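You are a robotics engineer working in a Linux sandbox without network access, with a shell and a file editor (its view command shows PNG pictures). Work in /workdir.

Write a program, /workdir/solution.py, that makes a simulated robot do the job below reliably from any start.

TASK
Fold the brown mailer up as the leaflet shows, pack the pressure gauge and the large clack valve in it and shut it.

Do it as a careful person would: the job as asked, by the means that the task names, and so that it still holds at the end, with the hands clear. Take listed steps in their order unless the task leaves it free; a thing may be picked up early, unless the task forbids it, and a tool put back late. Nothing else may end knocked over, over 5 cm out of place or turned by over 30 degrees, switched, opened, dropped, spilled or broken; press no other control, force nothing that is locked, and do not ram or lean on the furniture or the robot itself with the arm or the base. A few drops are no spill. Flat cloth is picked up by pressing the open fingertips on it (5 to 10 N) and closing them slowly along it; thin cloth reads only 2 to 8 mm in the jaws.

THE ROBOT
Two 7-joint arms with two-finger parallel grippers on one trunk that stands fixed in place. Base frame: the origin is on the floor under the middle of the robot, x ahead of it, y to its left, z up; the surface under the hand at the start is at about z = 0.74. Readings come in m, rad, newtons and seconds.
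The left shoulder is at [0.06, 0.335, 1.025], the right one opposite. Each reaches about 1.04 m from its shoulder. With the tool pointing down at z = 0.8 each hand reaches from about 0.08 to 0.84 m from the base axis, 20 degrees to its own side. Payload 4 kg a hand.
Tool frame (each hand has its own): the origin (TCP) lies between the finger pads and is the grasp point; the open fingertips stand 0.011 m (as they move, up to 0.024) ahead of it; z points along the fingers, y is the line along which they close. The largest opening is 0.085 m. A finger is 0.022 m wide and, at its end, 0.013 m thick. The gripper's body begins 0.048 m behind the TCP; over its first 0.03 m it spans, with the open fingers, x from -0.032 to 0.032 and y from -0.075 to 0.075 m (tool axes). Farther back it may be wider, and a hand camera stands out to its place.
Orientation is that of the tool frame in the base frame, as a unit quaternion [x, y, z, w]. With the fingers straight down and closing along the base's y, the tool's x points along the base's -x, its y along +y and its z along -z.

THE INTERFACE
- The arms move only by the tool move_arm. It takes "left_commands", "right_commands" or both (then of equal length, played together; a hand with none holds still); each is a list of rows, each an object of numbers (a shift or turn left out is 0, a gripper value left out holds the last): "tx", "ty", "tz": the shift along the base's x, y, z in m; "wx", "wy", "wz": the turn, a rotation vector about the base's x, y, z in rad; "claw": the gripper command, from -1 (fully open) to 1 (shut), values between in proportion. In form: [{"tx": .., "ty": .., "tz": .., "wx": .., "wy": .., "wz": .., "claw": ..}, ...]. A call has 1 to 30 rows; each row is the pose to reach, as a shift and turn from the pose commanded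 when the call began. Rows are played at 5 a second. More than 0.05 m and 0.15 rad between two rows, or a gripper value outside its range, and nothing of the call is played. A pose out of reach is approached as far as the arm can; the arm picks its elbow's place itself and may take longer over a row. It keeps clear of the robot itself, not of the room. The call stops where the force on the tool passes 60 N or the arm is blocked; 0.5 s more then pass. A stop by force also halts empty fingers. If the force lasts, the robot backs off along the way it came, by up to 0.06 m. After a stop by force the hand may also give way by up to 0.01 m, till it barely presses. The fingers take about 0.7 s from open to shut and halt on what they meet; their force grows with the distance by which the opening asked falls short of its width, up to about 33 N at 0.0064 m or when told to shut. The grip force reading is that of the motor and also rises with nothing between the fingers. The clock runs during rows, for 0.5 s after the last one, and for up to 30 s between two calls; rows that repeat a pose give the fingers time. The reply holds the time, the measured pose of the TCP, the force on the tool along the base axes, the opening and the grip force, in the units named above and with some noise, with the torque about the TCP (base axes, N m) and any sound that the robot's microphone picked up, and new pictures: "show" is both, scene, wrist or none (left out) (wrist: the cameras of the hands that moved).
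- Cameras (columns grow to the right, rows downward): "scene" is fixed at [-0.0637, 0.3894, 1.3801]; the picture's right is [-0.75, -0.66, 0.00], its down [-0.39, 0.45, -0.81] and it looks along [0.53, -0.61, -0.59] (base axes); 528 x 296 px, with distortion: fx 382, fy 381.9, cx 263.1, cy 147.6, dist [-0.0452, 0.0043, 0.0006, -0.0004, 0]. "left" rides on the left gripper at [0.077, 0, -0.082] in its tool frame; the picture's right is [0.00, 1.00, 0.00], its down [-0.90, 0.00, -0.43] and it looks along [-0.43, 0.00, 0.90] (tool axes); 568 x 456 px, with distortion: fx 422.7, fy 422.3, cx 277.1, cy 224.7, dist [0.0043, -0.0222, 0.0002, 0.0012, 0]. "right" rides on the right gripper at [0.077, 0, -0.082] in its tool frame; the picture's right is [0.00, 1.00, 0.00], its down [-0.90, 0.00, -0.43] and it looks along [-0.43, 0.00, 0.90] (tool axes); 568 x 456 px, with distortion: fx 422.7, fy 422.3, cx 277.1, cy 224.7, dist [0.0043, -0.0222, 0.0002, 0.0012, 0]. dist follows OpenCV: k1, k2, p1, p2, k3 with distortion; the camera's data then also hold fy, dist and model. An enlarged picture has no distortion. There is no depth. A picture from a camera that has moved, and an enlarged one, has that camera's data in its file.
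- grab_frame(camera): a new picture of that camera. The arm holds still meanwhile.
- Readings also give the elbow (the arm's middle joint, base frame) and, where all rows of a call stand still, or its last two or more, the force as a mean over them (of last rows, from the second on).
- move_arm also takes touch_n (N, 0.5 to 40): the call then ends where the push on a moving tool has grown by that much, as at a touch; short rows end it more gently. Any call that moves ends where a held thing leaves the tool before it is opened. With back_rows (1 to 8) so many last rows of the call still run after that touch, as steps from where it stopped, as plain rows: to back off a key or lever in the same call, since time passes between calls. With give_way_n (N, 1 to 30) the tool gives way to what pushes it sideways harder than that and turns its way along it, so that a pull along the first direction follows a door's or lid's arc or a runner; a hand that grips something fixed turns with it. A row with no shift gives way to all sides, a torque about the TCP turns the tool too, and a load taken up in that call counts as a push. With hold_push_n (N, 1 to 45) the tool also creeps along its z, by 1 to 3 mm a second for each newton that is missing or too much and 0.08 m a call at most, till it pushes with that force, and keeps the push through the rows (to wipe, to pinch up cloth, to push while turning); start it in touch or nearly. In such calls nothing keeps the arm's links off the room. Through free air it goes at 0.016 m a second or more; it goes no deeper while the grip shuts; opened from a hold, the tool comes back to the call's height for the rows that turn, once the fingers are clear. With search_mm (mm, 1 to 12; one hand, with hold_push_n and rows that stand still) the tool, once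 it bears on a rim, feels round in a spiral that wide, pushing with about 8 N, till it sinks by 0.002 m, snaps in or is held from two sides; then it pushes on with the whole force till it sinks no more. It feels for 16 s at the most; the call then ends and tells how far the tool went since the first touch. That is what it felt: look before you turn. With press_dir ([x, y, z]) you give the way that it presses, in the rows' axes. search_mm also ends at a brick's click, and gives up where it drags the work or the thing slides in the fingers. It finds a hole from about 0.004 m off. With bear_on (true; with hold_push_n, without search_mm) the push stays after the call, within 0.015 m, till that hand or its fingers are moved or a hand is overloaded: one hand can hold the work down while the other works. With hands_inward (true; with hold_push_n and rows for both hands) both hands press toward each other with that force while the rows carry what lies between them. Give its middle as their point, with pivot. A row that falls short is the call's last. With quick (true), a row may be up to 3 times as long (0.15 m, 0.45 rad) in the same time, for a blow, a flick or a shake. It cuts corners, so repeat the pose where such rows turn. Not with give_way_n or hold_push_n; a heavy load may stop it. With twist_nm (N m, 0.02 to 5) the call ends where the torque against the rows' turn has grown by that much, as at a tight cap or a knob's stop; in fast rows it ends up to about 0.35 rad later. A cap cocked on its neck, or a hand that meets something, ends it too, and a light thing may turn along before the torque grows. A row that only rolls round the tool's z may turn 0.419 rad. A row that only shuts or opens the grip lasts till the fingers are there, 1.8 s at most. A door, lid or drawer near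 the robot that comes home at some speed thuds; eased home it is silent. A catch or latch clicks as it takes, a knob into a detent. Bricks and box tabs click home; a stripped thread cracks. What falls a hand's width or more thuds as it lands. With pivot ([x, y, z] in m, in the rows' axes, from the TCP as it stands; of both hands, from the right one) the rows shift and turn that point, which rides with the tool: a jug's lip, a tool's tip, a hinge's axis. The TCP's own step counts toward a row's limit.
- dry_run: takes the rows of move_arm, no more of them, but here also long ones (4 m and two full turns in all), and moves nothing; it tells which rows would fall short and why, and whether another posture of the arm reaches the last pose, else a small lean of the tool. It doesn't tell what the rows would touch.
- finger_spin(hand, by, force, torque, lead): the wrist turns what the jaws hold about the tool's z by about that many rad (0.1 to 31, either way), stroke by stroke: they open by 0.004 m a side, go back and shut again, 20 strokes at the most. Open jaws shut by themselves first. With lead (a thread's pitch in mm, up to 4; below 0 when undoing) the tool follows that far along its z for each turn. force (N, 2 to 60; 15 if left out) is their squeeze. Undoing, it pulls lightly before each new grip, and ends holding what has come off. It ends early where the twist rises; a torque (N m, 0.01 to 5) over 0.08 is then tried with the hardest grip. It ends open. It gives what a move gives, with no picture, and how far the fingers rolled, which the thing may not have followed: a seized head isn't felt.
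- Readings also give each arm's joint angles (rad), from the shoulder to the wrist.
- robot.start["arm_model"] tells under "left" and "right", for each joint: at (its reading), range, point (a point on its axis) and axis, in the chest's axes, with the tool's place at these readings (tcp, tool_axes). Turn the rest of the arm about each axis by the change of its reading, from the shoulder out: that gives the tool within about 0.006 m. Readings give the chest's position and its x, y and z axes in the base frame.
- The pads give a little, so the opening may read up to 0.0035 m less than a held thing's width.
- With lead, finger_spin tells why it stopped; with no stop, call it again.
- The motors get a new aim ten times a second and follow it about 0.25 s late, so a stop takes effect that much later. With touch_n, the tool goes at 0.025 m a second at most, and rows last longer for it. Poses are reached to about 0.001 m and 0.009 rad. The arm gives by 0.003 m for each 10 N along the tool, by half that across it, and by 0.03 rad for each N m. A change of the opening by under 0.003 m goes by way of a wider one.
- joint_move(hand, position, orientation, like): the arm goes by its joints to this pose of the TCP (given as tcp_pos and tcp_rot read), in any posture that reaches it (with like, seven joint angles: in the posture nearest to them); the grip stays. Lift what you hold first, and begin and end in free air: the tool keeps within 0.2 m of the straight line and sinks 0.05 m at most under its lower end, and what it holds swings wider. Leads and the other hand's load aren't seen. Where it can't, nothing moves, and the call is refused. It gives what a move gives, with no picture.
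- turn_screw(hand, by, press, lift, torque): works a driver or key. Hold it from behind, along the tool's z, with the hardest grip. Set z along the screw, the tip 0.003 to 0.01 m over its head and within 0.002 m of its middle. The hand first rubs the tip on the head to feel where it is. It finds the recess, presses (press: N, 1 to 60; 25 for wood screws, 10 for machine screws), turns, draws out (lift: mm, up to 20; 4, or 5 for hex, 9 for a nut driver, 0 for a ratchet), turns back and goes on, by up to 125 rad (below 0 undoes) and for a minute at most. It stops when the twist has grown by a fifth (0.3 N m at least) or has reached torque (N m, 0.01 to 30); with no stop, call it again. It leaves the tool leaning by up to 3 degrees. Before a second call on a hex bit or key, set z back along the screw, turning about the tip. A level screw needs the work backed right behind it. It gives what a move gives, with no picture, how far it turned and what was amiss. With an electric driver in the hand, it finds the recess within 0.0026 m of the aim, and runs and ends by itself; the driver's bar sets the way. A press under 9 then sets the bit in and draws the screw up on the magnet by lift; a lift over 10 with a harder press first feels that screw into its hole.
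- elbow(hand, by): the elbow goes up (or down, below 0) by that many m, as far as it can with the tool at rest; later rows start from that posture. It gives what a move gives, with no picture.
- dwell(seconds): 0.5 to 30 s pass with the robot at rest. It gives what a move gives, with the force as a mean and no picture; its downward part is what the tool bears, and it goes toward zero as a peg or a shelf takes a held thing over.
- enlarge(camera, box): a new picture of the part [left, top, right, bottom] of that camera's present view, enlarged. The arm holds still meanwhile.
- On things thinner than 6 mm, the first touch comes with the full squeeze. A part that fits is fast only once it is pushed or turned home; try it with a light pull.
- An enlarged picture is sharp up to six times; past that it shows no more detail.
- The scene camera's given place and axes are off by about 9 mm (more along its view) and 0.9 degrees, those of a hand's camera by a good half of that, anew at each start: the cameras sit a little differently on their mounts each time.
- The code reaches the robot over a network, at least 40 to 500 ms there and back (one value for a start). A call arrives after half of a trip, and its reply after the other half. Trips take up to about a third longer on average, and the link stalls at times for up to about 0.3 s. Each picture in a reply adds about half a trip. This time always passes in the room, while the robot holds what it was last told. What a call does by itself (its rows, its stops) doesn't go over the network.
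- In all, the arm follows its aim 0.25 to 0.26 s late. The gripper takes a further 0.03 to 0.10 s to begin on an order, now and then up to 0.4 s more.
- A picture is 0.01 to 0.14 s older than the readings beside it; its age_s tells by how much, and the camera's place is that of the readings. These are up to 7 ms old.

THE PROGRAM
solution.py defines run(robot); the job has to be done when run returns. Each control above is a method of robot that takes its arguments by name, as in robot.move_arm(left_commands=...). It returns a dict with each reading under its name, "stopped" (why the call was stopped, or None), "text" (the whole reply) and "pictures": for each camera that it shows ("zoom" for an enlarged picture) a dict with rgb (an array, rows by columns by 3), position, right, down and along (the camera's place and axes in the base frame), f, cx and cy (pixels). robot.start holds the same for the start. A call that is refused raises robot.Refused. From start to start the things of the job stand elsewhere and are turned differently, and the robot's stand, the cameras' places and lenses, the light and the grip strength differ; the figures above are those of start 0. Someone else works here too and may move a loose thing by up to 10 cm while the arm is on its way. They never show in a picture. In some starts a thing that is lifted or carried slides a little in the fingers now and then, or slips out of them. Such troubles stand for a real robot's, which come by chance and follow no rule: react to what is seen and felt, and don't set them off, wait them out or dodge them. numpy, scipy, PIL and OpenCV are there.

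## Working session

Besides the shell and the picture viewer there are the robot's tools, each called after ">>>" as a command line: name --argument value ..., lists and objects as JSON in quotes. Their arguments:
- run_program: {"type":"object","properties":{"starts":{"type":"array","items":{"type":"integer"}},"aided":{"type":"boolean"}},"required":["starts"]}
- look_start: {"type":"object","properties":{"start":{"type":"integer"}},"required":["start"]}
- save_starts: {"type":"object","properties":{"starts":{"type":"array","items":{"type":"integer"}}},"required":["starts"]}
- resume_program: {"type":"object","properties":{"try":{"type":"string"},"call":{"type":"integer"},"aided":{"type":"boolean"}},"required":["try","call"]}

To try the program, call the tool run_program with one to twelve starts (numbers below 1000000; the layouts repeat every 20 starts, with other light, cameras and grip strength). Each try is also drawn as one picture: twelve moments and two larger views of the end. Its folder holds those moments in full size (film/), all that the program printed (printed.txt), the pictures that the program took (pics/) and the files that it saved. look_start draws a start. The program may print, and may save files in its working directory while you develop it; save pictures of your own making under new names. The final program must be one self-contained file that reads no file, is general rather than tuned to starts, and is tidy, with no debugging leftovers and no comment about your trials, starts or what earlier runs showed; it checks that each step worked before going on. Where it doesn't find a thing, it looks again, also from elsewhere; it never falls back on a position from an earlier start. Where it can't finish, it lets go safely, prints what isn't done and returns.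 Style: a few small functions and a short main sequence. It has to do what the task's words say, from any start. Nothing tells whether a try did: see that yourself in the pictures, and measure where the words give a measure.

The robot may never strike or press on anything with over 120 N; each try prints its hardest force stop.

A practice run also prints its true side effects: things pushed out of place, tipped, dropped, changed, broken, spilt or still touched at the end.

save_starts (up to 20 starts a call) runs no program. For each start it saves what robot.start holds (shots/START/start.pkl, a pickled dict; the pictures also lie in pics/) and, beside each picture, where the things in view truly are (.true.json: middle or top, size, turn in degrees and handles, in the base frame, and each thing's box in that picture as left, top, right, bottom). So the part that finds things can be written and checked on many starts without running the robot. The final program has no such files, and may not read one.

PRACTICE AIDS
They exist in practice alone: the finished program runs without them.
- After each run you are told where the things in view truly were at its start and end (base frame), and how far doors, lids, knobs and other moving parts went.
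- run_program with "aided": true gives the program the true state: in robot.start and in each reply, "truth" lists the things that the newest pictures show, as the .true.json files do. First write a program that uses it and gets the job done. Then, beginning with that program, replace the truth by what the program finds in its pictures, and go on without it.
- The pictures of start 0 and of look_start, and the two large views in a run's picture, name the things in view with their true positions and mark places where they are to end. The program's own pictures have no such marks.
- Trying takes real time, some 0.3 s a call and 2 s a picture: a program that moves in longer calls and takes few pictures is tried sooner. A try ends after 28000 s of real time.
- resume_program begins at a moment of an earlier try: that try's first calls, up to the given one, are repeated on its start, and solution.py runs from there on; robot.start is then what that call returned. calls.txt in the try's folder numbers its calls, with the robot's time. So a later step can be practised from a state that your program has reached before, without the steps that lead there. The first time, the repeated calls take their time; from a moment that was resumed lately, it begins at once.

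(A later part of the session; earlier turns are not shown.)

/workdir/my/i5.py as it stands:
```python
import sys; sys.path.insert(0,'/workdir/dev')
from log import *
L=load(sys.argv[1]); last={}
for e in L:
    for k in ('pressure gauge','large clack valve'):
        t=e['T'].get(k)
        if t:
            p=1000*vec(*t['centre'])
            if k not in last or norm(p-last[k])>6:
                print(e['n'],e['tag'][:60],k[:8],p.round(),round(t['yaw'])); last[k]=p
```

>>> run_program --starts '[106,86,66,109,101,92,78,103]' --aided true

```text
start 106: the program ran to its end; ended at 1047 s after 417 calls; force stops 0; side effects: none; picture: runs/082_start106/film.png
truly, at the start (base frame, m): brown mailer middle [0.345, -0.204, 0.741], turned -68.0 degrees; pressure gauge middle [0.505, 0.028, 0.748], turned 154.0 degrees; brown mailer inside top [0.349, -0.203, 0.743], turned -68.0 degrees; large clack valve middle [0.445, 0.186, 0.749], turned -87.0 degrees; brown mailer right back ear middle [0.458, -0.269, 0.741], turned to 0.0 degrees (shut 90.0, open 0.0); brown mailer right wall top middle [0.4, -0.341, 0.741], turned to -0.0 degrees (shut 90.0, open 0.0); brown mailer right outer wall middle [0.388, -0.31, 0.741], turned to -0.0 degrees (shut 90.0, open 0.0); whistle bowl middle [0.477, 0.345, 0.799], turned -90.0 degrees; brown mailer right inner wall middle [0.413, -0.372, 0.741], turned to -0.0 degrees (shut 90.0, open 0.0); brown mailer right lid wing middle [0.531, -0.231, 0.741], turned to 0.0 degrees (shut 90.0, open 0.0); brown mailer right front ear middle [0.309, -0.329, 0.741], turned to -0.0 degrees (shut 90.0, open 0.0); brown mailer back wall middle [0.422, -0.174, 0.741], turned to -0.0 degrees (shut 90.0, open 0.0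); brown mailer left lid wing middle [0.461, -0.056, 0.741], turned to 0.0 degrees (shut 90.0, open 0.0); brown mailer lid middle [0.496, -0.144, 0.741], turned to -0.0 degrees (shut 90.0, open 0.0); brown mailer front wall middle [0.27, -0.235, 0.741], turned to 0.0 degrees (shut 90.0, open 0.0); brown mailer tuck flap middle [0.567, -0.115, 0.741], turned to -0.0 degrees (shut 90.0, open 0.0)
truly, at the end (base frame, m): brown mailer middle [0.399, -0.134, 0.741], turned -90.0 degrees; brown mailer right wall top middle [0.399, -0.214, 0.803], turned to 85.4 degrees (shut 90.0, open 0.0); brown mailer left wall top middle [0.398, -0.054, 0.803], turned to 83.8 degrees (shut 90.0, open 0.0); brown mailer right front ear middle [0.368, -0.214, 0.772], turned to 89.4 degrees (shut 90.0, open 0.0); brown mailer right lid wing middle [0.406, -0.206, 0.779], turned to 89.0 degrees (shut 90.0, open 0.0); brown mailer right outer wall middle [0.399, -0.218, 0.772], turned to 89.5 degrees (shut 90.0, open 0.0); brown mailer right inner wall middle [0.399, -0.211, 0.773], turned to 93.9 degrees (shut 90.0, open 0.0); brown mailer left front ear middle [0.367, -0.054, 0.772], turned to 89.4 degrees (shut 90.0, open 0.0); brown mailer left lid wing middle [0.405, -0.063, 0.779], turned to 91.3 degrees (shut 90.0, open 0.0); brown mailer left outer wall middle [0.398, -0.051, 0.772], turned to 89.5 degrees (shut 90.0, open 0.0); brown mailer left inner wall middle [0.398, -0.058, 0.774], turned to 95.5 degrees (shut 90.0, open 0.0); brown mailer left back ear middle [0.43, -0.054, 0.772], turned to 89.4 degrees (shut 90.0, open 0.0); brown mailer lid middle [0.405, -0.134, 0.801], turned to 96.0 degrees (shut 90.0, open 0.0); brown mailer tuck flap middle [0.353, -0.134, 0.773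], turned to 82.7 degrees (shut 90.0, open 0.0); brown mailer front wall middle [0.345, -0.134, 0.772], turned to 85.5 degrees (shut 90.0, open 0.0); brown mailer back wall middle [0.453, -0.134, 0.772], turned to 85.6 degrees (shut 90.0, open 0.0)
truly, parts that move: brown mailer right back ear turns from 90 (shut) to 0 (open) degrees: 0 at the start, -27.8 to 151.5 on the way, 89.4 at the end; brown mailer right wall top turns from 90 (shut) to 0 (open) degrees: -0 at the start, -0.9 to 97.4 on the way, 85.4 at the end; brown mailer right outer wall turns from 90 (shut) to 0 (open) degrees: -0 at the start, -0 to 90.4 on the way, 89.5 at the end; brown mailer right inner wall turns from 90 (shut) to 0 (open) degrees: -0 at the start, -0 to 108.6 on the way, 93.9 at the end; brown mailer right lid wing turns from 90 (shut) to 0 (open) degrees: 0 at the start, 0 to 155.3 on the way, 89 at the end; brown mailer right front ear turns from 90 (shut) to 0 (open) degrees: -0 at the start, -26.9 to 151 on the way, 89.4 at the end; brown mailer back wall turns from 90 (shut) to 0 (open) degrees: -0 at the start, -0.1 to 148.2 on the way, 85.6 at the end; brown mailer left lid wing turns from 90 (shut) to 0 (open) degrees: 0 at the start, 0 to 172 on the way, 91.3 at the end
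Trouble: probe. Not done: shut the mailer

start 86: the program ran to its end; ended at 1139 s after 413 calls; force stops 0; side effects: none; picture: runs/082_start86/film.png
truly, at the start (base frame, m): brown mailer middle [0.345, -0.204, 0.741], turned -68.0 degrees; pressure gauge middle [0.505, 0.029, 0.748], turned 154.0 degrees; brown mailer inside top [0.349, -0.203, 0.743], turned -68.0 degrees; large clack valve middle [0.445, 0.187, 0.749], turned -87.0 degrees; brown mailer right inner wall middle [0.413, -0.372, 0.741], turned to -0.0 degrees (shut 90.0, open 0.0); brown mailer right wall top middle [0.401, -0.341, 0.741], turned to -0.0 degrees (shut 90.0, open 0.0); brown mailer right outer wall middle [0.388, -0.31, 0.741], turned to -0.0 degrees (shut 90.0, open 0.0); brown mailer right back ear middle [0.458, -0.269, 0.741], turned to 0.0 degrees (shut 90.0, open 0.0); brown mailer left back ear middle [0.382, -0.079, 0.741], turned to 0.0 degrees (shut 90.0, open 0.0); brown mailer left inner wall middle [0.278, -0.036, 0.741], turned to -0.0 degrees (shut 90.0, open 0.0); brown mailer left lid wing middle [0.461, -0.056, 0.741], turned to 0.0 degrees (shut 90.0, open 0.0); brown mailer left wall top middle [0.29, -0.067, 0.741], turned to -0.0 degrees (shut 90.0, open 0.0); brown mailer right lid wing middle [0.531, -0.231, 0.741], turned to 0.0 degrees (shut 90.0, open 0.0); green t-shirt middle [0.407, -0.609, 0.773]; brown mailer right front ear middle [0.309, -0.329, 0.741], turned to -0.0 degrees (shut 90.0, open 0.0); brown mailer left outer wall middle [0.303, -0.098, 0.741], turned to -0.0 degrees (shut 90.0, open 0.0)
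truly, at the end (base frame, m): brown mailer middle [0.396, -0.134, 0.741], turned -90.0 degrees; brown mailer right wall top middle [0.397, -0.215, 0.803], turned to 90.2 degrees (shut 90.0, open 0.0); brown mailer left wall top middle [0.396, -0.054, 0.803], turned to 84.0 degrees (shut 90.0, open 0.0); brown mailer right lid wing middle [0.403, -0.207, 0.779], turned to 89.0 degrees (shut 90.0, open 0.0); brown mailer right front ear middle [0.366, -0.215, 0.772], turned to 89.4 degrees (shut 90.0, open 0.0); brown mailer right outer wall middle [0.397, -0.218, 0.772], turned to 89.5 degrees (shut 90.0, open 0.0); brown mailer left front ear middle [0.365, -0.054, 0.772], turned to 89.4 degrees (shut 90.0, open 0.0); brown mailer left lid wing middle [0.402, -0.063, 0.779], turned to 92.5 degrees (shut 90.0, open 0.0); brown mailer right inner wall middle [0.397, -0.211, 0.773], turned to 89.1 degrees (shut 90.0, open 0.0); brown mailer left outer wall middle [0.396, -0.051, 0.772], turned to 89.5 degrees (shut 90.0, open 0.0); brown mailer left inner wall middle [0.396, -0.058, 0.774], turned to 95.3 degrees (shut 90.0, open 0.0); brown mailer lid middle [0.402, -0.134, 0.801], turned to 95.3 degrees (shut 90.0, open 0.0); brown mailer tuck flap middle [0.35, -0.135, 0.773], turned to 83.6 degrees (shut 90.0, open 0.0); brown mailer front wall middle [0.343, -0.135, 0.772], turned to 86.4 degrees (shut 90.0, open 0.0); brown mailer back wall middle [0.45, -0.134, 0.772], turned to 86.0 degrees (shut 90.0, open 0.0); green t-shirt middle [0.407, -0.609, 0.773]
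truly, parts that move: brown mailer right inner wall turns from 90 (shut) to 0 (open) degrees: -0 at the start, -0 to 98.9 on the way, 89.1 at the end; brown mailer right wall top turns from 90 (shut) to 0 (open) degrees: -0 at the start, -0.9 to 97.9 on the way, 90.2 at the end; brown mailer right outer wall turns from 90 (shut) to 0 (open) degrees: -0 at the start, -0 to 90.4 on the way, 89.5 at the end; brown mailer right back ear turns from 90 (shut) to 0 (open) degrees: 0 at the start, -24.8 to 151.4 on the way, 89.4 at the end; brown mailer left back ear turns from 90 (shut) to 0 (open) degrees: 0 at the start, -24.8 to 155.7 on the way, 89.4 at the end; brown mailer left inner wall turns from 90 (shut) to 0 (open) degrees: -0 at the start, -0 to 109.3 on the way, 95.3 at the end; brown mailer left lid wing turns from 90 (shut) to 0 (open) degrees: 0 at the start, 0 to 172 on the way, 92.5 at the end; brown mailer left wall top turns from 90 (shut) to 0 (open) degrees: -0 at the start, -1.5 to 98 on the way, 84 at the end
Trouble: probe. Not done: shut the mailer

start 66: the program ran to its end; ended at 1093 s after 419 calls; force stops 0; side effects: none; picture: runs/082_start66/film.png
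truly, at the start (base frame, m): brown mailer middle [0.345, -0.204, 0.741], turned -68.0 degrees; pressure gauge middle [0.505, 0.029, 0.748], turned 154.0 degrees; brown mailer inside top [0.349, -0.203, 0.743], turned -68.0 degrees; large clack valve middle [0.445, 0.187, 0.749], turned -87.0 degrees; whistle bowl middle [0.477, 0.345, 0.799], turned -90.0 degrees; brown mailer right back ear middle [0.458, -0.269, 0.741], turned to 0.0 degrees (shut 90.0, open 0.0); brown mailer right lid wing middle [0.531, -0.231, 0.741], turned to 0.0 degrees (shut 90.0, open 0.0); brown mailer left lid wing middle [0.461, -0.056, 0.741], turned to 0.0 degrees (shut 90.0, open 0.0); brown mailer right wall top middle [0.401, -0.341, 0.741], turned to -0.0 degrees (shut 90.0, open 0.0); brown mailer right outer wall middle [0.388, -0.31, 0.741], turned to -0.0 degrees (shut 90.0, open 0.0); brown mailer right inner wall middle [0.413, -0.372, 0.741], turned to -0.0 degrees (shut 90.0, open 0.0); brown mailer back wall middle [0.422, -0.173, 0.741], turned to -0.0 degrees (shut 90.0, open 0.0); brown mailer lid middle [0.496, -0.143, 0.741], turned to -0.0 degrees (shut 90.0, open 0.0); brown mailer tuck flap middle [0.567, -0.115, 0.741], turned to -0.0 degrees (shut 90.0, open 0.0); brown mailer left back ear middle [0.382, -0.079, 0.741], turned to 0.0 degrees (shut 90.0, open 0.0); mailer leaflet middle [0.773, -0.165, 0.873], turned -93.0 degrees
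truly, at the end (base frame, m): brown mailer middle [0.398, -0.126, 0.741], turned -90.0 degrees; brown mailer right wall top middle [0.397, -0.206, 0.803], turned to 86.0 degrees (shut 90.0, open 0.0); brown mailer left wall top middle [0.398, -0.046, 0.803], turned to 86.9 degrees (shut 90.0, open 0.0); brown mailer right front ear middle [0.366, -0.206, 0.772], turned to 89.4 degrees (shut 90.0, open 0.0); brown mailer right lid wing middle [0.404, -0.199, 0.779], turned to 89.0 degrees (shut 90.0, open 0.0); brown mailer left front ear middle [0.367, -0.046, 0.772], turned to 89.4 degrees (shut 90.0, open 0.0); brown mailer right outer wall middle [0.397, -0.21, 0.772], turned to 89.5 degrees (shut 90.0, open 0.0); brown mailer left lid wing middle [0.405, -0.054, 0.779], turned to 89.2 degrees (shut 90.0, open 0.0); brown mailer right inner wall middle [0.397, -0.203, 0.773], turned to 93.3 degrees (shut 90.0, open 0.0); brown mailer left outer wall middle [0.398, -0.043, 0.772], turned to 89.5 degrees (shut 90.0, open 0.0); brown mailer left inner wall middle [0.398, -0.05, 0.773], turned to 92.4 degrees (shut 90.0, open 0.0); brown mailer lid middle [0.404, -0.126, 0.801], turned to 95.3 degrees (shut 90.0, open 0.0); brown mailer tuck flap middle [0.352, -0.126, 0.773], turned to 83.4 degrees (shut 90.0, open 0.0); brown mailer front wall middle [0.344, -0.126, 0.772], turned to 85.3 degrees (shut 90.0, open 0.0); brown mailer back wall middle [0.451, -0.127, 0.772], turned to 85.9 degrees (shut 90.0, open 0.0); whistle disc middle [0.409, 0.343, 0.758], turned -90.0 degrees
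truly, parts that move: brown mailer right back ear turns from 90 (shut) to 0 (open) degrees: 0 at the start, -28.1 to 152.3 on the way, 89.4 at the end; brown mailer right lid wing turns from 90 (shut) to 0 (open) degrees: 0 at the start, 0 to 153.6 on the way, 89 at the end; brown mailer left lid wing turns from 90 (shut) to 0 (open) degrees: 0 at the start, 0 to 172 on the way, 89.2 at the end; brown mailer right wall top turns from 90 (shut) to 0 (open) degrees: -0 at the start, -1 to 97.8 on the way, 86 at the end; brown mailer right outer wall turns from 90 (shut) to 0 (open) degrees: -0 at the start, -0.1 to 90.4 on the way, 89.5 at the end; brown mailer right inner wall turns from 90 (shut) to 0 (open) degrees: -0 at the start, -0 to 99.5 on the way, 93.3 at the end; brown mailer back wall turns from 90 (shut) to 0 (open) degrees: -0 at the start, -0.1 to 148.4 on the way, 85.9 at the end; brown mailer lid turns from 90 (shut) to 0 (open) degrees: -0 at the start, -1.1 to 95.9 on the way, 95.3 at the end
Trouble: probe. Not done: shut the mailer

start 109: the program ran to its end; ended at 729 s after 286 calls; force stops 0; side effects: none; picture: runs/082_start109/film.png
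truly, at the start (base frame, m): brown mailer middle [0.44, -0.117, 0.741], turned 144.0 degrees; pressure gauge middle [0.433, 0.112, 0.748], turned -154.0 degrees; brown mailer inside top [0.438, -0.12, 0.743], turned 144.0 degrees; large clack valve middle [0.519, 0.014, 0.749], turned 178.0 degrees; whistle bowl middle [0.577, 0.245, 0.799], turned -90.0 degrees; whistle disc middle [0.509, 0.243, 0.758], turned -90.0 degrees; whistle bell middle [0.583, 0.315, 0.773], turned -90.0 degrees; copper washer middle [0.513, 0.3, 0.759], turned -90.0 degrees; brown mailer left back ear middle [0.475, -0.243, 0.741], turned to 0.0 degrees (shut 90.0, open 0.0); brown mailer left lid wing middle [0.419, -0.304, 0.741], turned to 0.0 degrees (shut 90.0, open 0.0); brown mailer left outer wall middle [0.532, -0.185, 0.741], turned to -0.0 degrees (shut 90.0, open 0.0); brown mailer left wall top middle [0.559, -0.205, 0.741], turned to -0.0 degrees (shut 90.0, open 0.0); brown mailer back wall middle [0.391, -0.183, 0.741], turned to -0.0 degrees (shut 90.0, open 0.0); brown mailer left inner wall middle [0.586, -0.224, 0.741], turned to -0.0 degrees (shut 90.0, open 0.0); brown mailer right front ear middle [0.405, 0.009, 0.741], turned to -0.0 degrees (shut 90.0, open 0.0); brown mailer lid middle [0.344, -0.248, 0.741], turned to -0.0 degrees (shut 90.0, open 0.0)
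truly, at the end (base frame, m): brown mailer middle [0.429, -0.123, 0.741], turned -93.0 degrees; pressure gauge middle [0.873, 0.028, 0.748], turned 61.0 degrees; brown mailer inside top [0.433, -0.124, 0.743], turned -93.0 degrees; large clack valve middle [0.599, 0.143, 0.749], turned -179.0 degrees; brown mailer right lid wing middle [0.484, -0.221, 0.852], turned to 0.1 degrees (shut 90.0, open 0.0); brown mailer tuck flap middle [0.493, -0.127, 0.929], turned to 1.0 degrees (shut 90.0, open 0.0); brown mailer right wall top middle [0.425, -0.204, 0.802], turned to 91.7 degrees (shut 90.0, open 0.0); brown mailer lid middle [0.488, -0.126, 0.852], turned to 0.8 degrees (shut 90.0, open 0.0); brown mailer right front ear middle [0.394, -0.202, 0.772], turned to 89.4 degrees (shut 90.0, open 0.0); brown mailer right outer wall middle [0.425, -0.207, 0.772], turned to 89.5 degrees (shut 90.0, open 0.0); brown mailer right inner wall middle [0.425, -0.2, 0.773], turned to 87.6 degrees (shut 90.0, open 0.0); brown mailer left lid wing middle [0.493, -0.032, 0.852], turned to 0.4 degrees (shut 90.0, open 0.0); brown mailer left wall top middle [0.433, -0.043, 0.803], turned to 84.4 degrees (shut 90.0, open 0.0); brown mailer front wall middle [0.375, -0.121, 0.772], turned to 85.5 degrees (shut 90.0, open 0.0); brown mailer left front ear middle [0.402, -0.042, 0.772], turned to 89.4 degrees (shut 90.0, open 0.0); brown mailer back wall middle [0.483, -0.126, 0.772], turned to 85.5 degrees (shut 90.0, open 0.0)
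truly, parts that move: brown mailer left back ear turns from 90 (shut) to 0 (open) degrees: 0 at the start, -27.8 to 148.2 on the way, 89.4 at the end; brown mailer left lid wing turns from 90 (shut) to 0 (open) degrees: 0 at the start, 0 to 0.5 on the way, 0.4 at the end; brown mailer left outer wall turns from 90 (shut) to 0 (open) degrees: -0 at the start, -0.5 to 90.4 on the way, 89.5 at the end; brown mailer left wall top turns from 90 (shut) to 0 (open) degrees: -0 at the start, -0.9 to 96.5 on the way, 84.4 at the end; brown mailer back wall turns from 90 (shut) to 0 (open) degrees: -0 at the start, -0.2 to 148.3 on the way, 85.5 at the end; brown mailer left inner wall turns from 90 (shut) to 0 (open) degrees: -0 at the start, -0 to 100.8 on the way, 94.9 at the end; brown mailer right front ear turns from 90 (shut) to 0 (open) degrees: -0 at the start, -27.9 to 150.5 on the way, 89.4 at the end; brown mailer lid turns from 90 (shut) to 0 (open) degrees: -0 at the start, -0.8 to 9.7 on the way, 0.8 at the end
Trouble: finding the pressure gauge. Not done: pack the pressure gauge, pack the clack valve, fold the lid's flaps, shut the mailer

start 101: the program ran to its end; ended at 581 s after 241 calls; force stops 0; side effects: none; picture: runs/082_start101/film.png
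truly, at the start (base frame, m): brown mailer middle [0.433, -0.122, 0.741], turned -120.0 degrees; pressure gauge middle [0.436, 0.228, 0.748], turned -113.0 degrees; brown mailer inside top [0.436, -0.124, 0.743], turned -120.0 degrees; large clack valve middle [0.585, 0.238, 0.749], turned -48.0 degrees; brown mailer back wall middle [0.503, -0.163, 0.741], turned to -0.0 degrees (shut 90.0, open 0.0); brown mailer right back ear middle [0.45, -0.251, 0.741], turned to 0.0 degrees (shut 90.0, open 0.0); brown mailer right lid wing middle [0.525, -0.285, 0.741], turned to 0.0 degrees (shut 90.0, open 0.0); brown mailer lid middle [0.573, -0.204, 0.741], turned to -0.0 degrees (shut 90.0, open 0.0); brown mailer right outer wall middle [0.375, -0.22, 0.741], turned to -0.0 degrees (shut 90.0, open 0.0); whistle bowl middle [0.527, 0.395, 0.799], turned -90.0 degrees; brown mailer right wall top middle [0.358, -0.249, 0.741], turned to -0.0 degrees (shut 90.0, open 0.0); brown mailer tuck flap middle [0.639, -0.243, 0.741], turned to -0.0 degrees (shut 90.0, open 0.0); brown mailer left inner wall middle [0.524, 0.034, 0.741], turned to -0.0 degrees (shut 90.0, open 0.0); brown mailer left back ear middle [0.554, -0.074, 0.741], turned to 0.0 degrees (shut 90.0, open 0.0); brown mailer left lid wing middle [0.62, -0.123, 0.741], turned to 0.0 degrees (shut 90.0, open 0.0); brown mailer right inner wall middle [0.341, -0.278, 0.741], turned to -0.0 degrees (shut 90.0, open 0.0)
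truly, at the end (base frame, m): brown mailer middle [0.427, -0.123, 0.741], turned -91.0 degrees; pressure gauge middle [0.879, 0.238, 0.748], turned -102.0 degrees; brown mailer inside top [0.431, -0.123, 0.743], turned -91.0 degrees; brown mailer right lid wing middle [0.484, -0.219, 0.852], turned to 0.1 degrees (shut 90.0, open 0.0); brown mailer tuck flap middle [0.491, -0.125, 0.929], turned to 1.0 degrees (shut 90.0, open 0.0); brown mailer right wall top middle [0.425, -0.204, 0.803], turned to 89.5 degrees (shut 90.0, open 0.0); brown mailer lid middle [0.487, -0.125, 0.852], turned to 0.4 degrees (shut 90.0, open 0.0); brown mailer right front ear middle [0.394, -0.203, 0.772], turned to 89.4 degrees (shut 90.0, open 0.0); brown mailer right outer wall middle [0.425, -0.207, 0.772], turned to 89.5 degrees (shut 90.0, open 0.0); brown mailer right inner wall middle [0.425, -0.2, 0.773], turned to 89.8 degrees (shut 90.0, open 0.0); brown mailer left lid wing middle [0.489, -0.031, 0.852], turned to 0.4 degrees (shut 90.0, open 0.0); brown mailer left wall top middle [0.429, -0.043, 0.803], turned to 84.4 degrees (shut 90.0, open 0.0); brown mailer front wall middle [0.374, -0.122, 0.772], turned to 85.7 degrees (shut 90.0, open 0.0); brown mailer left front ear middle [0.398, -0.042, 0.772], turned to 89.4 degrees (shut 90.0, open 0.0); brown mailer back wall middle [0.481, -0.125, 0.772], turned to 85.7 degrees (shut 90.0, open 0.0); brown mailer left inner wall middle [0.429, -0.047, 0.774], turned to 94.9 degrees (shut 90.0, open 0.0)
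truly, parts that move: brown mailer back wall turns from 90 (shut) to 0 (open) degrees: -0 at the start, -0 to 147.6 on the way, 85.7 at the end; brown mailer right back ear turns from 90 (shut) to 0 (open) degrees: 0 at the start, -27 to 152.1 on the way, 89.4 at the end; brown mailer right lid wing turns from 90 (shut) to 0 (open) degrees: 0 at the start, 0 to 0.1 on the way, 0.1 at the end; brown mailer lid turns from 90 (shut) to 0 (open) degrees: -0 at the start, -1.2 to 9.9 on the way, 0.4 at the end; brown mailer right outer wall turns from 90 (shut) to 0 (open) degrees: -0 at the start, -0.1 to 90.4 on the way, 89.5 at the end; brown mailer right wall top turns from 90 (shut) to 0 (open) degrees: -0 at the start, -1.4 to 97.2 on the way, 89.5 at the end; brown mailer tuck flap turns from 90 (shut) to 0 (open) degrees: -0 at the start, -0 to 3.3 on the way, 1 at the end; brown mailer left inner wall turns from 90 (shut) to 0 (open) degrees: -0 at the start, -0 to 99.2 on the way, 94.9 at the end
Trouble: finding the pressure gauge. Not done: pack the pressure gauge, pack the clack valve, fold the lid's flaps, shut the mailer

start 92: the program ran to its end; ended at 1141 s after 442 calls; force stops 0; side effects: none; picture: runs/082_start92/film.png
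truly, at the start (base frame, m): brown mailer middle [0.452, -0.174, 0.741], turned -1.0 degrees; pressure gauge middle [0.456, 0.136, 0.748], turned 130.0 degrees; brown mailer inside top [0.452, -0.17, 0.743], turned -1.0 degrees; large clack valve middle [0.314, 0.161, 0.749], turned -113.0 degrees; whistle bowl middle [0.477, 0.295, 0.799], turned -90.0 degrees; brown mailer tuck flap middle [0.458, 0.065, 0.741], turned to -0.0 degrees (shut 90.0, open 0.0); brown mailer right lid wing middle [0.55, -0.014, 0.741], turned to 0.0 degrees (shut 90.0, open 0.0); brown mailer lid middle [0.456, -0.012, 0.741], turned to -0.0 degrees (shut 90.0, open 0.0); whistle disc middle [0.409, 0.293, 0.758], turned -90.0 degrees; whistle bell middle [0.483, 0.365, 0.773], turned -90.0 degrees; brown mailer front wall middle [0.45, -0.256, 0.741], turned to 0.0 degrees (shut 90.0, open 0.0); brown mailer right front ear middle [0.553, -0.257, 0.741], turned to -0.0 degrees (shut 90.0, open 0.0); copper washer middle [0.413, 0.35, 0.759], turned -90.0 degrees; brown mailer right outer wall middle [0.566, -0.177, 0.741], turned to -0.0 degrees (shut 90.0, open 0.0); brown mailer left lid wing middle [0.362, -0.01, 0.741], turned to 0.0 degrees (shut 90.0, open 0.0); brown mailer right wall top middle [0.6, -0.177, 0.741], turned to -0.0 degrees (shut 90.0, open 0.0)
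truly, at the end (base frame, m): brown mailer middle [0.391, -0.134, 0.741], turned -90.0 degrees; brown mailer right wall top middle [0.392, -0.214, 0.803], turned to 86.9 degrees (shut 90.0, open 0.0); brown mailer left wall top middle [0.391, -0.054, 0.803], turned to 84.1 degrees (shut 90.0, open 0.0); brown mailer right lid wing middle [0.396, -0.206, 0.779], turned to 90.4 degrees (shut 90.0, open 0.0); brown mailer right front ear middle [0.361, -0.214, 0.772], turned to 89.4 degrees (shut 90.0, open 0.0); brown mailer right outer wall middle [0.392, -0.218, 0.772], turned to 89.5 degrees (shut 90.0, open 0.0); brown mailer left lid wing middle [0.396, -0.063, 0.779], turned to 91.3 degrees (shut 90.0, open 0.0); brown mailer left front ear middle [0.36, -0.054, 0.772], turned to 89.4 degrees (shut 90.0, open 0.0); brown mailer right inner wall middle [0.392, -0.211, 0.773], turned to 92.4 degrees (shut 90.0, open 0.0); brown mailer left outer wall middle [0.391, -0.051, 0.772], turned to 89.5 degrees (shut 90.0, open 0.0); brown mailer left inner wall middle [0.391, -0.058, 0.774], turned to 95.2 degrees (shut 90.0, open 0.0); brown mailer lid middle [0.396, -0.134, 0.802], turned to 93.6 degrees (shut 90.0, open 0.0); brown mailer tuck flap middle [0.344, -0.134, 0.774], turned to 85.3 degrees (shut 90.0, open 0.0); brown mailer front wall middle [0.338, -0.134, 0.772], turned to 85.8 degrees (shut 90.0, open 0.0); brown mailer back wall middle [0.444, -0.134, 0.772], turned to 87.3 degrees (shut 90.0, open 0.0); whistle bowl middle [0.477, 0.295, 0.799], turned -90.0 degrees
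truly, parts that move: brown mailer tuck flap turns from 90 (shut) to 0 (open) degrees: -0 at the start, -0 to 122.2 on the way, 85.3 at the end; brown mailer right lid wing turns from 90 (shut) to 0 (open) degrees: 0 at the start, 0 to 156.5 on the way, 90.4 at the end; brown mailer lid turns from 90 (shut) to 0 (open) degrees: -0 at the start, -1.4 to 93.7 on the way, 93.6 at the end; brown mailer front wall turns from 90 (shut) to 0 (open) degrees: 0 at the start, -0.4 to 146.8 on the way, 85.8 at the end; brown mailer right front ear turns from 90 (shut) to 0 (open) degrees: -0 at the start, -27.9 to 148.7 on the way, 89.4 at the end; brown mailer right outer wall turns from 90 (shut) to 0 (open) degrees: -0 at the start, -0 to 90.6 on the way, 89.5 at the end; brown mailer left lid wing turns from 90 (shut) to 0 (open) degrees: 0 at the start, -0.1 to 172 on the way, 91.3 at the end; brown mailer right wall top turns from 90 (shut) to 0 (open) degrees: -0 at the start, -1.5 to 97.9 on the way, 86.9 at the end
Trouble: probe. Not done: shut the mailer

start 78: the program ran to its end; ended at 1242 s after 447 calls; force stops 0; side effects: none; picture: runs/082_start78/film.png
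truly, at the start (base frame, m): brown mailer middle [0.506, -0.248, 0.741], turned 6.0 degrees; pressure gauge middle [0.479, 0.139, 0.748], turned -64.0 degrees; brown mailer inside top [0.506, -0.244, 0.743], turned 6.0 degrees; large clack valve middle [0.556, 0.101, 0.749], turned -138.0 degrees; brown mailer front wall middle [0.515, -0.33, 0.741], turned to 0.0 degrees (shut 90.0, open 0.0); brown mailer right front ear middle [0.617, -0.318, 0.741], turned to -0.0 degrees (shut 90.0, open 0.0); brown mailer right outer wall middle [0.62, -0.237, 0.741], turned to -0.0 degrees (shut 90.0, open 0.0); brown mailer left front ear middle [0.413, -0.339, 0.741], turned to -0.0 degrees (shut 90.0, open 0.0); brown mailer right wall top middle [0.653, -0.233, 0.741], turned to -0.0 degrees (shut 90.0, open 0.0); brown mailer left outer wall middle [0.393, -0.26, 0.741], turned to -0.0 degrees (shut 90.0, open 0.0); brown mailer back wall middle [0.498, -0.167, 0.741], turned to -0.0 degrees (shut 90.0, open 0.0); brown mailer right inner wall middle [0.686, -0.23, 0.741], turned to -0.0 degrees (shut 90.0, open 0.0); brown mailer right back ear middle [0.6, -0.158, 0.741], turned to 0.0 degrees (shut 90.0, open 0.0); brown mailer left wall top middle [0.359, -0.264, 0.741], turned to -0.0 degrees (shut 90.0, open 0.0); brown mailer tuck flap middle [0.482, -0.011, 0.741], turned to -0.0 degrees (shut 90.0, open 0.0); brown mailer left back ear middle [0.396, -0.179, 0.741], turned to 0.0 degrees (shut 90.0, open 0.0)
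truly, at the end (base frame, m): brown mailer middle [0.43, -0.129, 0.741], turned -91.0 degrees; pressure gauge middle [0.419, -0.164, 0.751], turned -94.0 degrees; large clack valve middle [0.416, -0.104, 0.752], turned 178.0 degrees; brown mailer left lid wing middle [0.428, -0.057, 0.814], turned to 91.5 degrees (shut 90.0, open 0.0); brown mailer right lid wing middle [0.426, -0.201, 0.814], turned to 90.1 degrees (shut 90.0, open 0.0); brown mailer tuck flap middle [0.374, -0.128, 0.854], turned to 49.8 degrees (shut 90.0, open 0.0); brown mailer left wall top middle [0.432, -0.049, 0.803], turned to 87.9 degrees (shut 90.0, open 0.0); brown mailer right wall top middle [0.429, -0.209, 0.803], turned to 87.4 degrees (shut 90.0, open 0.0); brown mailer lid middle [0.44, -0.129, 0.832], turned to 53.1 degrees (shut 90.0, open 0.0); brown mailer left front ear middle [0.401, -0.048, 0.772], turned to 89.4 degrees (shut 90.0, open 0.0); brown mailer right front ear middle [0.398, -0.208, 0.772], turned to 89.4 degrees (shut 90.0, open 0.0); brown mailer left outer wall middle [0.432, -0.045, 0.772], turned to 89.5 degrees (shut 90.0, open 0.0); brown mailer right outer wall middle [0.429, -0.212, 0.772], turned to 89.5 degrees (shut 90.0, open 0.0); brown mailer left inner wall middle [0.432, -0.053, 0.773], turned to 91.4 degrees (shut 90.0, open 0.0); brown mailer right inner wall middle [0.429, -0.205, 0.773], turned to 91.9 degrees (shut 90.0, open 0.0); brown mailer front wall middle [0.377, -0.128, 0.772], turned to 85.5 degrees (shut 90.0, open 0.0)
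truly, parts that move: brown mailer front wall turns from 90 (shut) to 0 (open) degrees: 0 at the start, 0 to 146.9 on the way, 85.5 at the end; brown mailer right front ear turns from 90 (shut) to 0 (open) degrees: -0 at the start, -27.9 to 150.6 on the way, 89.4 at the end; brown mailer right outer wall turns from 90 (shut) to 0 (open) degrees: -0 at the start, -0.1 to 90.4 on the way, 89.5 at the end; brown mailer left front ear turns from 90 (shut) to 0 (open) degrees: -0 at the start, -27.9 to 146.7 on the way, 89.4 at the end; brown mailer right wall top turns from 90 (shut) to 0 (open) degrees: -0 at the start, -1.6 to 95.8 on the way, 87.4 at the end; brown mailer left outer wall turns from 90 (shut) to 0 (open) degrees: -0 at the start, -0.9 to 90.4 on the way, 89.5 at the end; brown mailer back wall turns from 90 (shut) to 0 (open) degrees: -0 at the start, -0.1 to 146.6 on the way, 91.3 at the end; brown mailer right inner wall turns from 90 (shut) to 0 (open) degrees: -0 at the start, -0 to 99.9 on the way, 91.9 at the end
Trouble: probe. Not done: shut the mailer

start 103: the program ran to its end; ended at 1058 s after 416 calls; force stops 0; side effects: none; picture: runs/082_start103/film.png
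truly, at the start (base frame, m): brown mailer middle [0.481, -0.114, 0.741], turned -103.0 degrees; pressure gauge middle [0.705, 0.145, 0.748], turned 177.0 degrees; brown mailer inside top [0.485, -0.115, 0.743], turned -103.0 degrees; large clack valve middle [0.428, 0.094, 0.749], turned -97.0 degrees; whistle disc middle [0.559, 0.293, 0.758], turned -90.0 degrees; whistle bowl middle [0.627, 0.295, 0.799], turned -90.0 degrees; brown mailer right back ear middle [0.537, -0.232, 0.741], turned to 0.0 degrees (shut 90.0, open 0.0); brown mailer right outer wall middle [0.456, -0.225, 0.741], turned to -0.0 degrees (shut 90.0, open 0.0); copper washer middle [0.563, 0.35, 0.759], turned -90.0 degrees; brown mailer back wall middle [0.561, -0.132, 0.741], turned to -0.0 degrees (shut 90.0, open 0.0); brown mailer right wall top middle [0.448, -0.258, 0.741], turned to -0.0 degrees (shut 90.0, open 0.0); brown mailer right inner wall middle [0.441, -0.29, 0.741], turned to -0.0 degrees (shut 90.0, open 0.0); whistle bell middle [0.633, 0.365, 0.773], turned -90.0 degrees; brown mailer right lid wing middle [0.619, -0.242, 0.741], turned to 0.0 degrees (shut 90.0, open 0.0); brown mailer right front ear middle [0.38, -0.196, 0.741], turned to -0.0 degrees (shut 90.0, open 0.0); brown mailer lid middle [0.64, -0.15, 0.741], turned to -0.0 degrees (shut 90.0, open 0.0)
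truly, at the end (base frame, m): brown mailer middle [0.443, -0.13, 0.741], turned -93.0 degrees; brown mailer right wall top middle [0.439, -0.21, 0.803], turned to 86.9 degrees (shut 90.0, open 0.0); brown mailer left wall top middle [0.447, -0.05, 0.803], turned to 87.0 degrees (shut 90.0, open 0.0); brown mailer left front ear middle [0.416, -0.048, 0.772], turned to 89.4 degrees (shut 90.0, open 0.0); brown mailer right lid wing middle [0.447, -0.202, 0.779], turned to 89.4 degrees (shut 90.0, open 0.0); brown mailer right front ear middle [0.408, -0.208, 0.772], turned to 89.4 degrees (shut 90.0, open 0.0); brown mailer right outer wall middle [0.439, -0.213, 0.772], turned to 89.5 degrees (shut 90.0, open 0.0); brown mailer left lid wing middle [0.454, -0.059, 0.779], turned to 92.0 degrees (shut 90.0, open 0.0); brown mailer left outer wall middle [0.447, -0.046, 0.772], turned to 89.5 degrees (shut 90.0, open 0.0); brown mailer right inner wall middle [0.439, -0.206, 0.773], turned to 92.4 degrees (shut 90.0, open 0.0); brown mailer left inner wall middle [0.447, -0.053, 0.773], turned to 92.3 degrees (shut 90.0, open 0.0); brown mailer right back ear middle [0.471, -0.211, 0.772], turned to 89.4 degrees (shut 90.0, open 0.0); brown mailer left back ear middle [0.478, -0.051, 0.772], turned to 89.4 degrees (shut 90.0, open 0.0); brown mailer lid middle [0.45, -0.13, 0.801], turned to 96.7 degrees (shut 90.0, open 0.0); brown mailer tuck flap middle [0.397, -0.128, 0.773], turned to 81.9 degrees (shut 90.0, open 0.0); brown mailer front wall middle [0.389, -0.127, 0.772], turned to 85.7 degrees (shut 90.0, open 0.0)
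truly, parts that move: brown mailer right back ear turns from 90 (shut) to 0 (open) degrees: 0 at the start, -25.8 to 151 on the way, 89.4 at the end; brown mailer right outer wall turns from 90 (shut) to 0 (open) degrees: -0 at the start, -0.1 to 90.4 on the way, 89.5 at the end; brown mailer back wall turns from 90 (shut) to 0 (open) degrees: -0 at the start, -0 to 147.2 on the way, 84.8 at the end; brown mailer right wall top turns from 90 (shut) to 0 (open) degrees: -0 at the start, -1.4 to 97.4 on the way, 86.9 at the end; brown mailer right inner wall turns from 90 (shut) to 0 (open) degrees: -0 at the start, -0 to 108.1 on the way, 92.4 at the end; brown mailer right lid wing turns from 90 (shut) to 0 (open) degrees: 0 at the start, 0 to 155 on the way, 89.4 at the end; brown mailer right front ear turns from 90 (shut) to 0 (open) degrees: -0 at the start, -27.9 to 151.3 on the way, 89.4 at the end; brown mailer lid turns from 90 (shut) to 0 (open) degrees: -0 at the start, -1.3 to 96.9 on the way, 96.7 at the end
Trouble: probe. Not done: shut the mailer
```

```bash
cd /workdir && for d in runs/082_*; do echo "== $d"; cat $d/probe.txt; echo; done; cat dev/log.py; python3 my/i5.py 082 2>&1 | tail -60
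```

```text
== runs/082_start101
pressure gauge to [824. 176.   0.] 780.3697841408264

== runs/082_start103
pressure gauge to [788.  56.   0.] 779.6313231265146
clack valve to [720.  60.   0.] 715.0
press f2,11 86/27 |rest f0,-0 52/47 |
 28 44 (58, 57, 53, 50) 48 3 38 36: 85 f-2,1 53/93 |end f-2,2 52/113 |shut f-3,1 56/107 |56 f-2,1 63/104 |press f2,8 86/32 |rest f0,-0 52/49 |
 28 44 (58, 59, 57, 54) 52 3 34 36: 85 f-2,2 58/93 |end f-3,2 54/118 |shut f-0,1 60/113 |56 f-1,1 65/111 |press f-0,2 97/82 |rest f-0,0 96/82 |
 28 44 (56, 55, 51, 47) 46 0 40 44: 85 f0,0 96/82 |end f-1,0 96/82 |shut f-0,0 96/82 |56 f0,0 96/82 |press f1,2 97/82 |rest f0,0 97/82 |
 18 30 (58, 57, 53, 50) 48 3 38 36: 85 f-1,-0 96/82 |end f0,0 96/82 |shut f-0,0 96/82 |56 f-1,-0 96/82 |press f1,1 97/82 |rest f0,-0 97/82 |
== runs/082_start106
pressure gauge to [804. 100.   0.] 780.2313759392147
clack valve to [732.  92.   0.] 714.5858940673262
press f3,10 86/30 |rest f1,-0 52/47 |
 28 44 (58, 59, 57, 54) 52 3 34 36: 85 f-2,1 57/94 |end f-3,1 55/113 |shut f1,-0 60/112 |56 f-2,2 64/111 |press f0,2 96/83 |rest f-1,0 95/83 |
 28 44 (56, 55, 51, 47) 46 0 40 44: 85 f-1,1 95/84 |end f1,-1 95/84 |shut f0,-0 95/84 |56 f-0,-0 95/84 |press f1,1 95/83 |rest f0,-0 95/83 |
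 28 44 (58, 57, 53, 50) 48 3 38 36: 85 f0,0 95/84 |end f0,0 95/84 |shut f-1,-0 95/84 |56 f0,0 95/84 |press f-0,2 96/83 |rest f-0,0 96/83 |
 18 30 (58, 57, 53, 50) 48 3 38 36: 85 f1,0 95/83 |end f0,0 95/83 |shut f-0,-1 95/83 |56 f1,1 95/83 |press f-1,0 96/83 |rest f-0,0 96/83 |
== runs/082_start109
pressure gauge to [788.  56.   0.] 779.6313231265148

== runs/082_start66
pressure gauge to [804. 100.   0.] 780.2313759392146
clack valve to [736. 100.   0.] 715.6821920377786
press f4,10 85/32 |rest f-0,-1 52/48 |
 28 44 (58, 59, 57, 54) 52 3 34 36: 85 f-2,1 57/93 |end f-3,2 54/116 |shut f-1,0 59/109 |56 f-2,1 63/108 |press f1,2 95/83 |rest f0,-0 95/84 |
 28 44 (56, 55, 51, 47) 46 0 40 44: 85 f-0,-1 95/84 |end f-0,0 95/84 |shut f-0,0 95/84 |56 f0,0 95/84 |press f0,2 96/83 |rest f1,-0 96/83 |
 28 44 (58, 57, 53, 50) 48 3 38 36: 85 f-1,0 95/83 |end f-1,0 95/83 |shut f0,-1 95/83 |56 f0,0 95/83 |press f0,1 95/83 |rest f-1,-1 95/84 |
 18 30 (58, 57, 53, 50) 48 3 38 36: 85 f0,-0 95/84 |end f-1,0 95/84 |shut f0,0 95/84 |56 f-1,-1 95/84 |press f0,1 96/83 |rest f-1,-0 95/83 |
== runs/082_start78
pressure gauge to [788.  56.   0.] 779.6313231265148
clack valve to [720.  60.   0.] 715.0
press f5,9 85/32 |rest f0,-0 52/49 |
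 28 44 (58, 57, 53, 50) 48 3 38 36: 85 f-3,2 53/92 |end f-2,1 53/109 |shut f-2,2 57/104 |56 f-4,3 64/103 |press f2,9 85/31 |rest f0,1 52/49 |
 28 44 (58, 59, 57, 54) 52 3 34 36: 85 f-2,1 58/93 |end f-2,2 57/114 |shut f-1,2 60/109 |56 f-4,3 64/110 |press f2,9 86/26 |rest f1,0 53/45 |
 28 44 (56, 55, 51, 47) 46 0 40 44: 85 f-2,2 53/87 |end f-3,0 44/112 |shut f-1,1 46/112 |56 f-3,3 56/110 |press f3,11 86/29 |rest f-0,1 53/48 |
 18 30 (58, 57, 53, 50) 48 3 38 36: 85 f-2,0 53/96 |end f-3,2 52/112 |shut f-2,1 57/106 |56 f-1,0 64/104 |press f2,8 85/32 |rest f-0,-1 53/50 |
== runs/082_start86
pressure gauge to [804. 100.   0.] 780.2313759392146
clack valve to [732.  92.   0.] 714.5858940673262
press f-1,4 84/44 |rest f0,-1 51/50 |
 28 44 (58, 59, 57, 54) 52 3 34 36: 85 f-1,0 56/94 |end f-3,1 51/117 |shut f-1,0 60/108 |56 f-3,1 65/103 STOP|press f0,1 96/83 |rest f-0,0 96/83 |
 28 44 (56, 55, 51, 47) 46 0 40 44: 85 f0,0 95/84 |end f0,0 95/84 |shut f0,-0 95/84 |56 f0,0 95/84 |press f0,0 96/83 |rest f1,-1 95/83 |
 28 44 (58, 57, 53, 50) 48 3 38 36: 85 f1,-0 95/84 |end f-1,0 95/84 |shut f-0,-1 95/84 |56 f-0,0 95/84 |press f0,1 95/83 |rest f1,-0 95/84 |
 18 30 (58, 57, 53, 50) 48 3 38 36: 85 f0,0 95/84 |end f-0,0 95/84 |shut f0,-0 95/84 |56 f0,0 95/84 |press f-0,1 95/83 |rest f-0,-0 95/84 |
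== runs/082_start92
pressure gauge to [792.  64.   0.] 780.5542902322683
clack valve to [720.  60.   0.] 715.0000000000001
press f4,10 86/30 |rest f-0,0 52/48 |
 28 44 (58, 57, 53, 50) 48 3 38 36: 85 f-2,1 53/91 |end f-3,2 48/115 |shut f-2,1 49/114 |56 f-2,2 56/114 |press f4,10 86/31 |rest f0,-0 53/51 |
 28 44 (58, 59, 57, 54) 52 3 34 36: 85 f-1,1 56/92 |end f-3,1 50/120 |shut f-1,0 49/122 |56 f-3,0 55/110 |press f3,10 85/33 |rest f0,-0 52/53 |
 28 44 (56, 55, 51, 47) 46 0 40 44: 85 f-2,0 52/84 |end f-2,0 42/112 |shut f0,0 43/114 |56 f-2,1 53/113 |press f0,3 84/45 |rest f-1,-1 52/53 |
 18 30 (58, 57, 53, 50) 48 3 38 36: 85 f-2,0 52/93 |end f-2,-0 52/111 |shut f-2,1 55/108 |56 f-2,2 63/106 |press f1,2 94/85 |rest f-0,-1 94/85 |
"""log.py RUN(e.g. 061_start3) [regex on stack] : prints the calls of a shim log"""
import sys,pickle,glob,re,numpy as np
exec(open('/workdir/src/a_core.py').read())
SH={'front wall':'F','back wall':'B','lid':'L','tuck flap':'T'}
for sd in ('left','right'):
    for k,v in {'front ear':'fe','back ear':'be','outer wall':'o','wall top':'t','inner wall':'i','lid wing':'w'}.items(): SH[sd+' '+k]=sd[0]+v
SKIP=('until_done','send','play','paths','path','go','shift','call','<lambda>','<genexpr>','<listcomp>','look_at_mailer')
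def load(run):
    L,notes=pickle.load(open(glob.glob('/workdir/runs/'+run)[0]+'/log.pkl','rb')); A={}; TH={}
    for n,e in enumerate(L):
        for v in e['pictures'].values():
            if v['rgb'].ndim<3: v['rgb']=cv2.imdecode(v['rgb'],1)
        T={x['name']:x for x in e.get('truth') or []}; TH.update(T); e['T']=T; e['TH']=dict(TH); e['n']=n+1
        e['fresh']={SH[k[13:]]:x['now'] for k,x in T.items() if k[13:] in SH}; A.update(e['fresh']); e['A']=dict(A)
        e['tag']='/'.join(x for x in e['stack'] if x.split(':')[0] not in SKIP)
        e['true']=true_box(T,A); e['after']=L[n+1]['notes'] if n+1<len(L) else notes
    return L
def true_box(T,A):
    P={'front wall':(0,-51.5),'back wall':(0,51.5),'left outer wall':(-83.5,0),'right outer wall':(83.5,0)}
    if abs(A.get('B',0))<1: P.update({'lid':(0,112.4),'tuck flap':(0,212)})
    if abs(A.get('lo',0))<1 and abs(A.get('ro',0))<1: P.update({'left inner wall':(-151.15,0),'right inner wall':(151.15,0)})
    a=[];b=[];yaw=None
    if 'brown mailer' in T: a.append((0,0)); b.append(T['brown mailer']['centre'][:2]); yaw=T['brown mailer']['yaw']
    for k,v in P.items():
        if 'brown mailer '+k in T: a.append(v); b.append(T['brown mailer '+k]['pivot'][:2])
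    if len(a)<2 and yaw is None: return None
    a=np.array(a)@[1,1j]; b=1000*np.array(b)@[1,1j]
    r=np.sum((b-b.mean())*np.conj(a-a.mean()))+(1e4*np.exp(1j*np.radians(yaw)) if yaw is not None else 0); r/=abs(r); c=b.mean()-r*a.mean()
    return vec(c.real,c.imag,np.degrees(np.angle(r)))
def rel(box,p):
    d=turn(z=-box[2]).apply((p-box)*LEVEL); d[2]=(p[2]-box[2]+180)%360-180; return d
def extra(e):
    x=[l for l in e['text'].split('\n') if l and not l.startswith(('time','left_','right_','chest','left joints','right joints','stopped in','hardest press','stops so far','pictures'))]
    st=e['stopped'] or ''
    return ('' if not st else ' STOP '+('touch' if 'changed by as much' in st else st[11:75]))+(' TEXT '+' '.join(x)[:150].replace('out of reach, approached as far as the arm can','OOR') if x else '')
def pose(e,h):
    ax=turn(z=e['box'][2]).inv(); R=Rot.from_quat(e[h+'_tcp_rot']); g=1000*e[h+'_finger_gap']; p=1000*vec(*e[h+'_tcp_pos'])-TABLE*UP
    return ax.apply(p+R.apply(tip(g))-e['box']*LEVEL),ax.apply(e[h+'_ft_force']),g,(ax.apply(p-e['want'][h][0]) if h in e['want'] else None)
def line(e,prev=None,keys=None):
    o='%d t%.0f %s'%(e['n'],e['time'],e['tag'] if prev is None else e['tag'].split('/')[-1] if prev['tag'].split(':')[0]==e['tag'].split(':')[0] else e['tag'])
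    for h in (e['want'] or HANDS):
        p,f,g,d=pose(e,h); o+=' %s %.0f,%.0f,%.1f g%.1f f%.0f,%.0f,%.0f'%(h[0].upper(),*p,g,*f)
        if d is not None and norm(d)>2: o+=' e%.0f,%.0f,%.0f'%tuple(d)
    o+=' |'+''.join(' %s=%.0f'%(k,v) for k,v in e['fresh'].items() if (k in keys if keys else prev is None and abs(v)>1.5 or prev is not None and abs(v-prev['A'].get(k,0))>1.5))
    if e['true'] is not None:
        d=rel(e['box'],e['true'])
        if norm(d)>1.5: o+=' box%.0f,%.0f,%.1f'%tuple(d)
    for k,v in e['after']:
        if k=='fit': o+=' FIT %.2f'%v[1]+(' err %.1f,%.1f,%.1f'%tuple(rel(e['true'],v[0])) if e['true'] is not None else '')
        if k=='find':
            t=e['TH'].get('large clack valve' if 'valve' in v[0] else v[0]); o+=' FIND %s %.2f'%(v[0][:5],v[1])
            if t and v[2] is not None: o+=' off %.0f,%.0f'%(norm(v[2][:2]-1000*vec(*t['centre'][:2])),(v[3]-t['yaw']+90)%180-90)
    return (o+extra(e)).replace('-0,','0,').replace('-0 ','0 ')
if __name__=='__main__':
    L=load(sys.argv[1]); pat=sys.argv[2] if len(sys.argv)>2 else '.'; prev=None
    for e in L:
        ok=(eval('%d in range(%s)'%(e['n'],pat.replace('-',','))) if re.fullmatch(r'\d+-\d+',pat) else re.search(pat,e['tag']+extra(e)+(' FIT' if e['after'] else '')))
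        if ok: print(line(e,prev,sys.argv[3].split() if len(sys.argv)>3 else None)); prev=e
Traceback (most recent call last):
  File "/workdir/my/i5.py", line 3, in <module>
    L=load(sys.argv[1]); last={}
  File "/workdir/dev/log.py", line 9, in load
    L,notes=pickle.load(open(glob.glob('/workdir/runs/'+run)[0]+'/log.pkl','rb')); A={}; TH={}
                             ~~~~~~~~~~~~~~~~~~~~~~~~~~~~~~~^^^
IndexError: list index out of range
```

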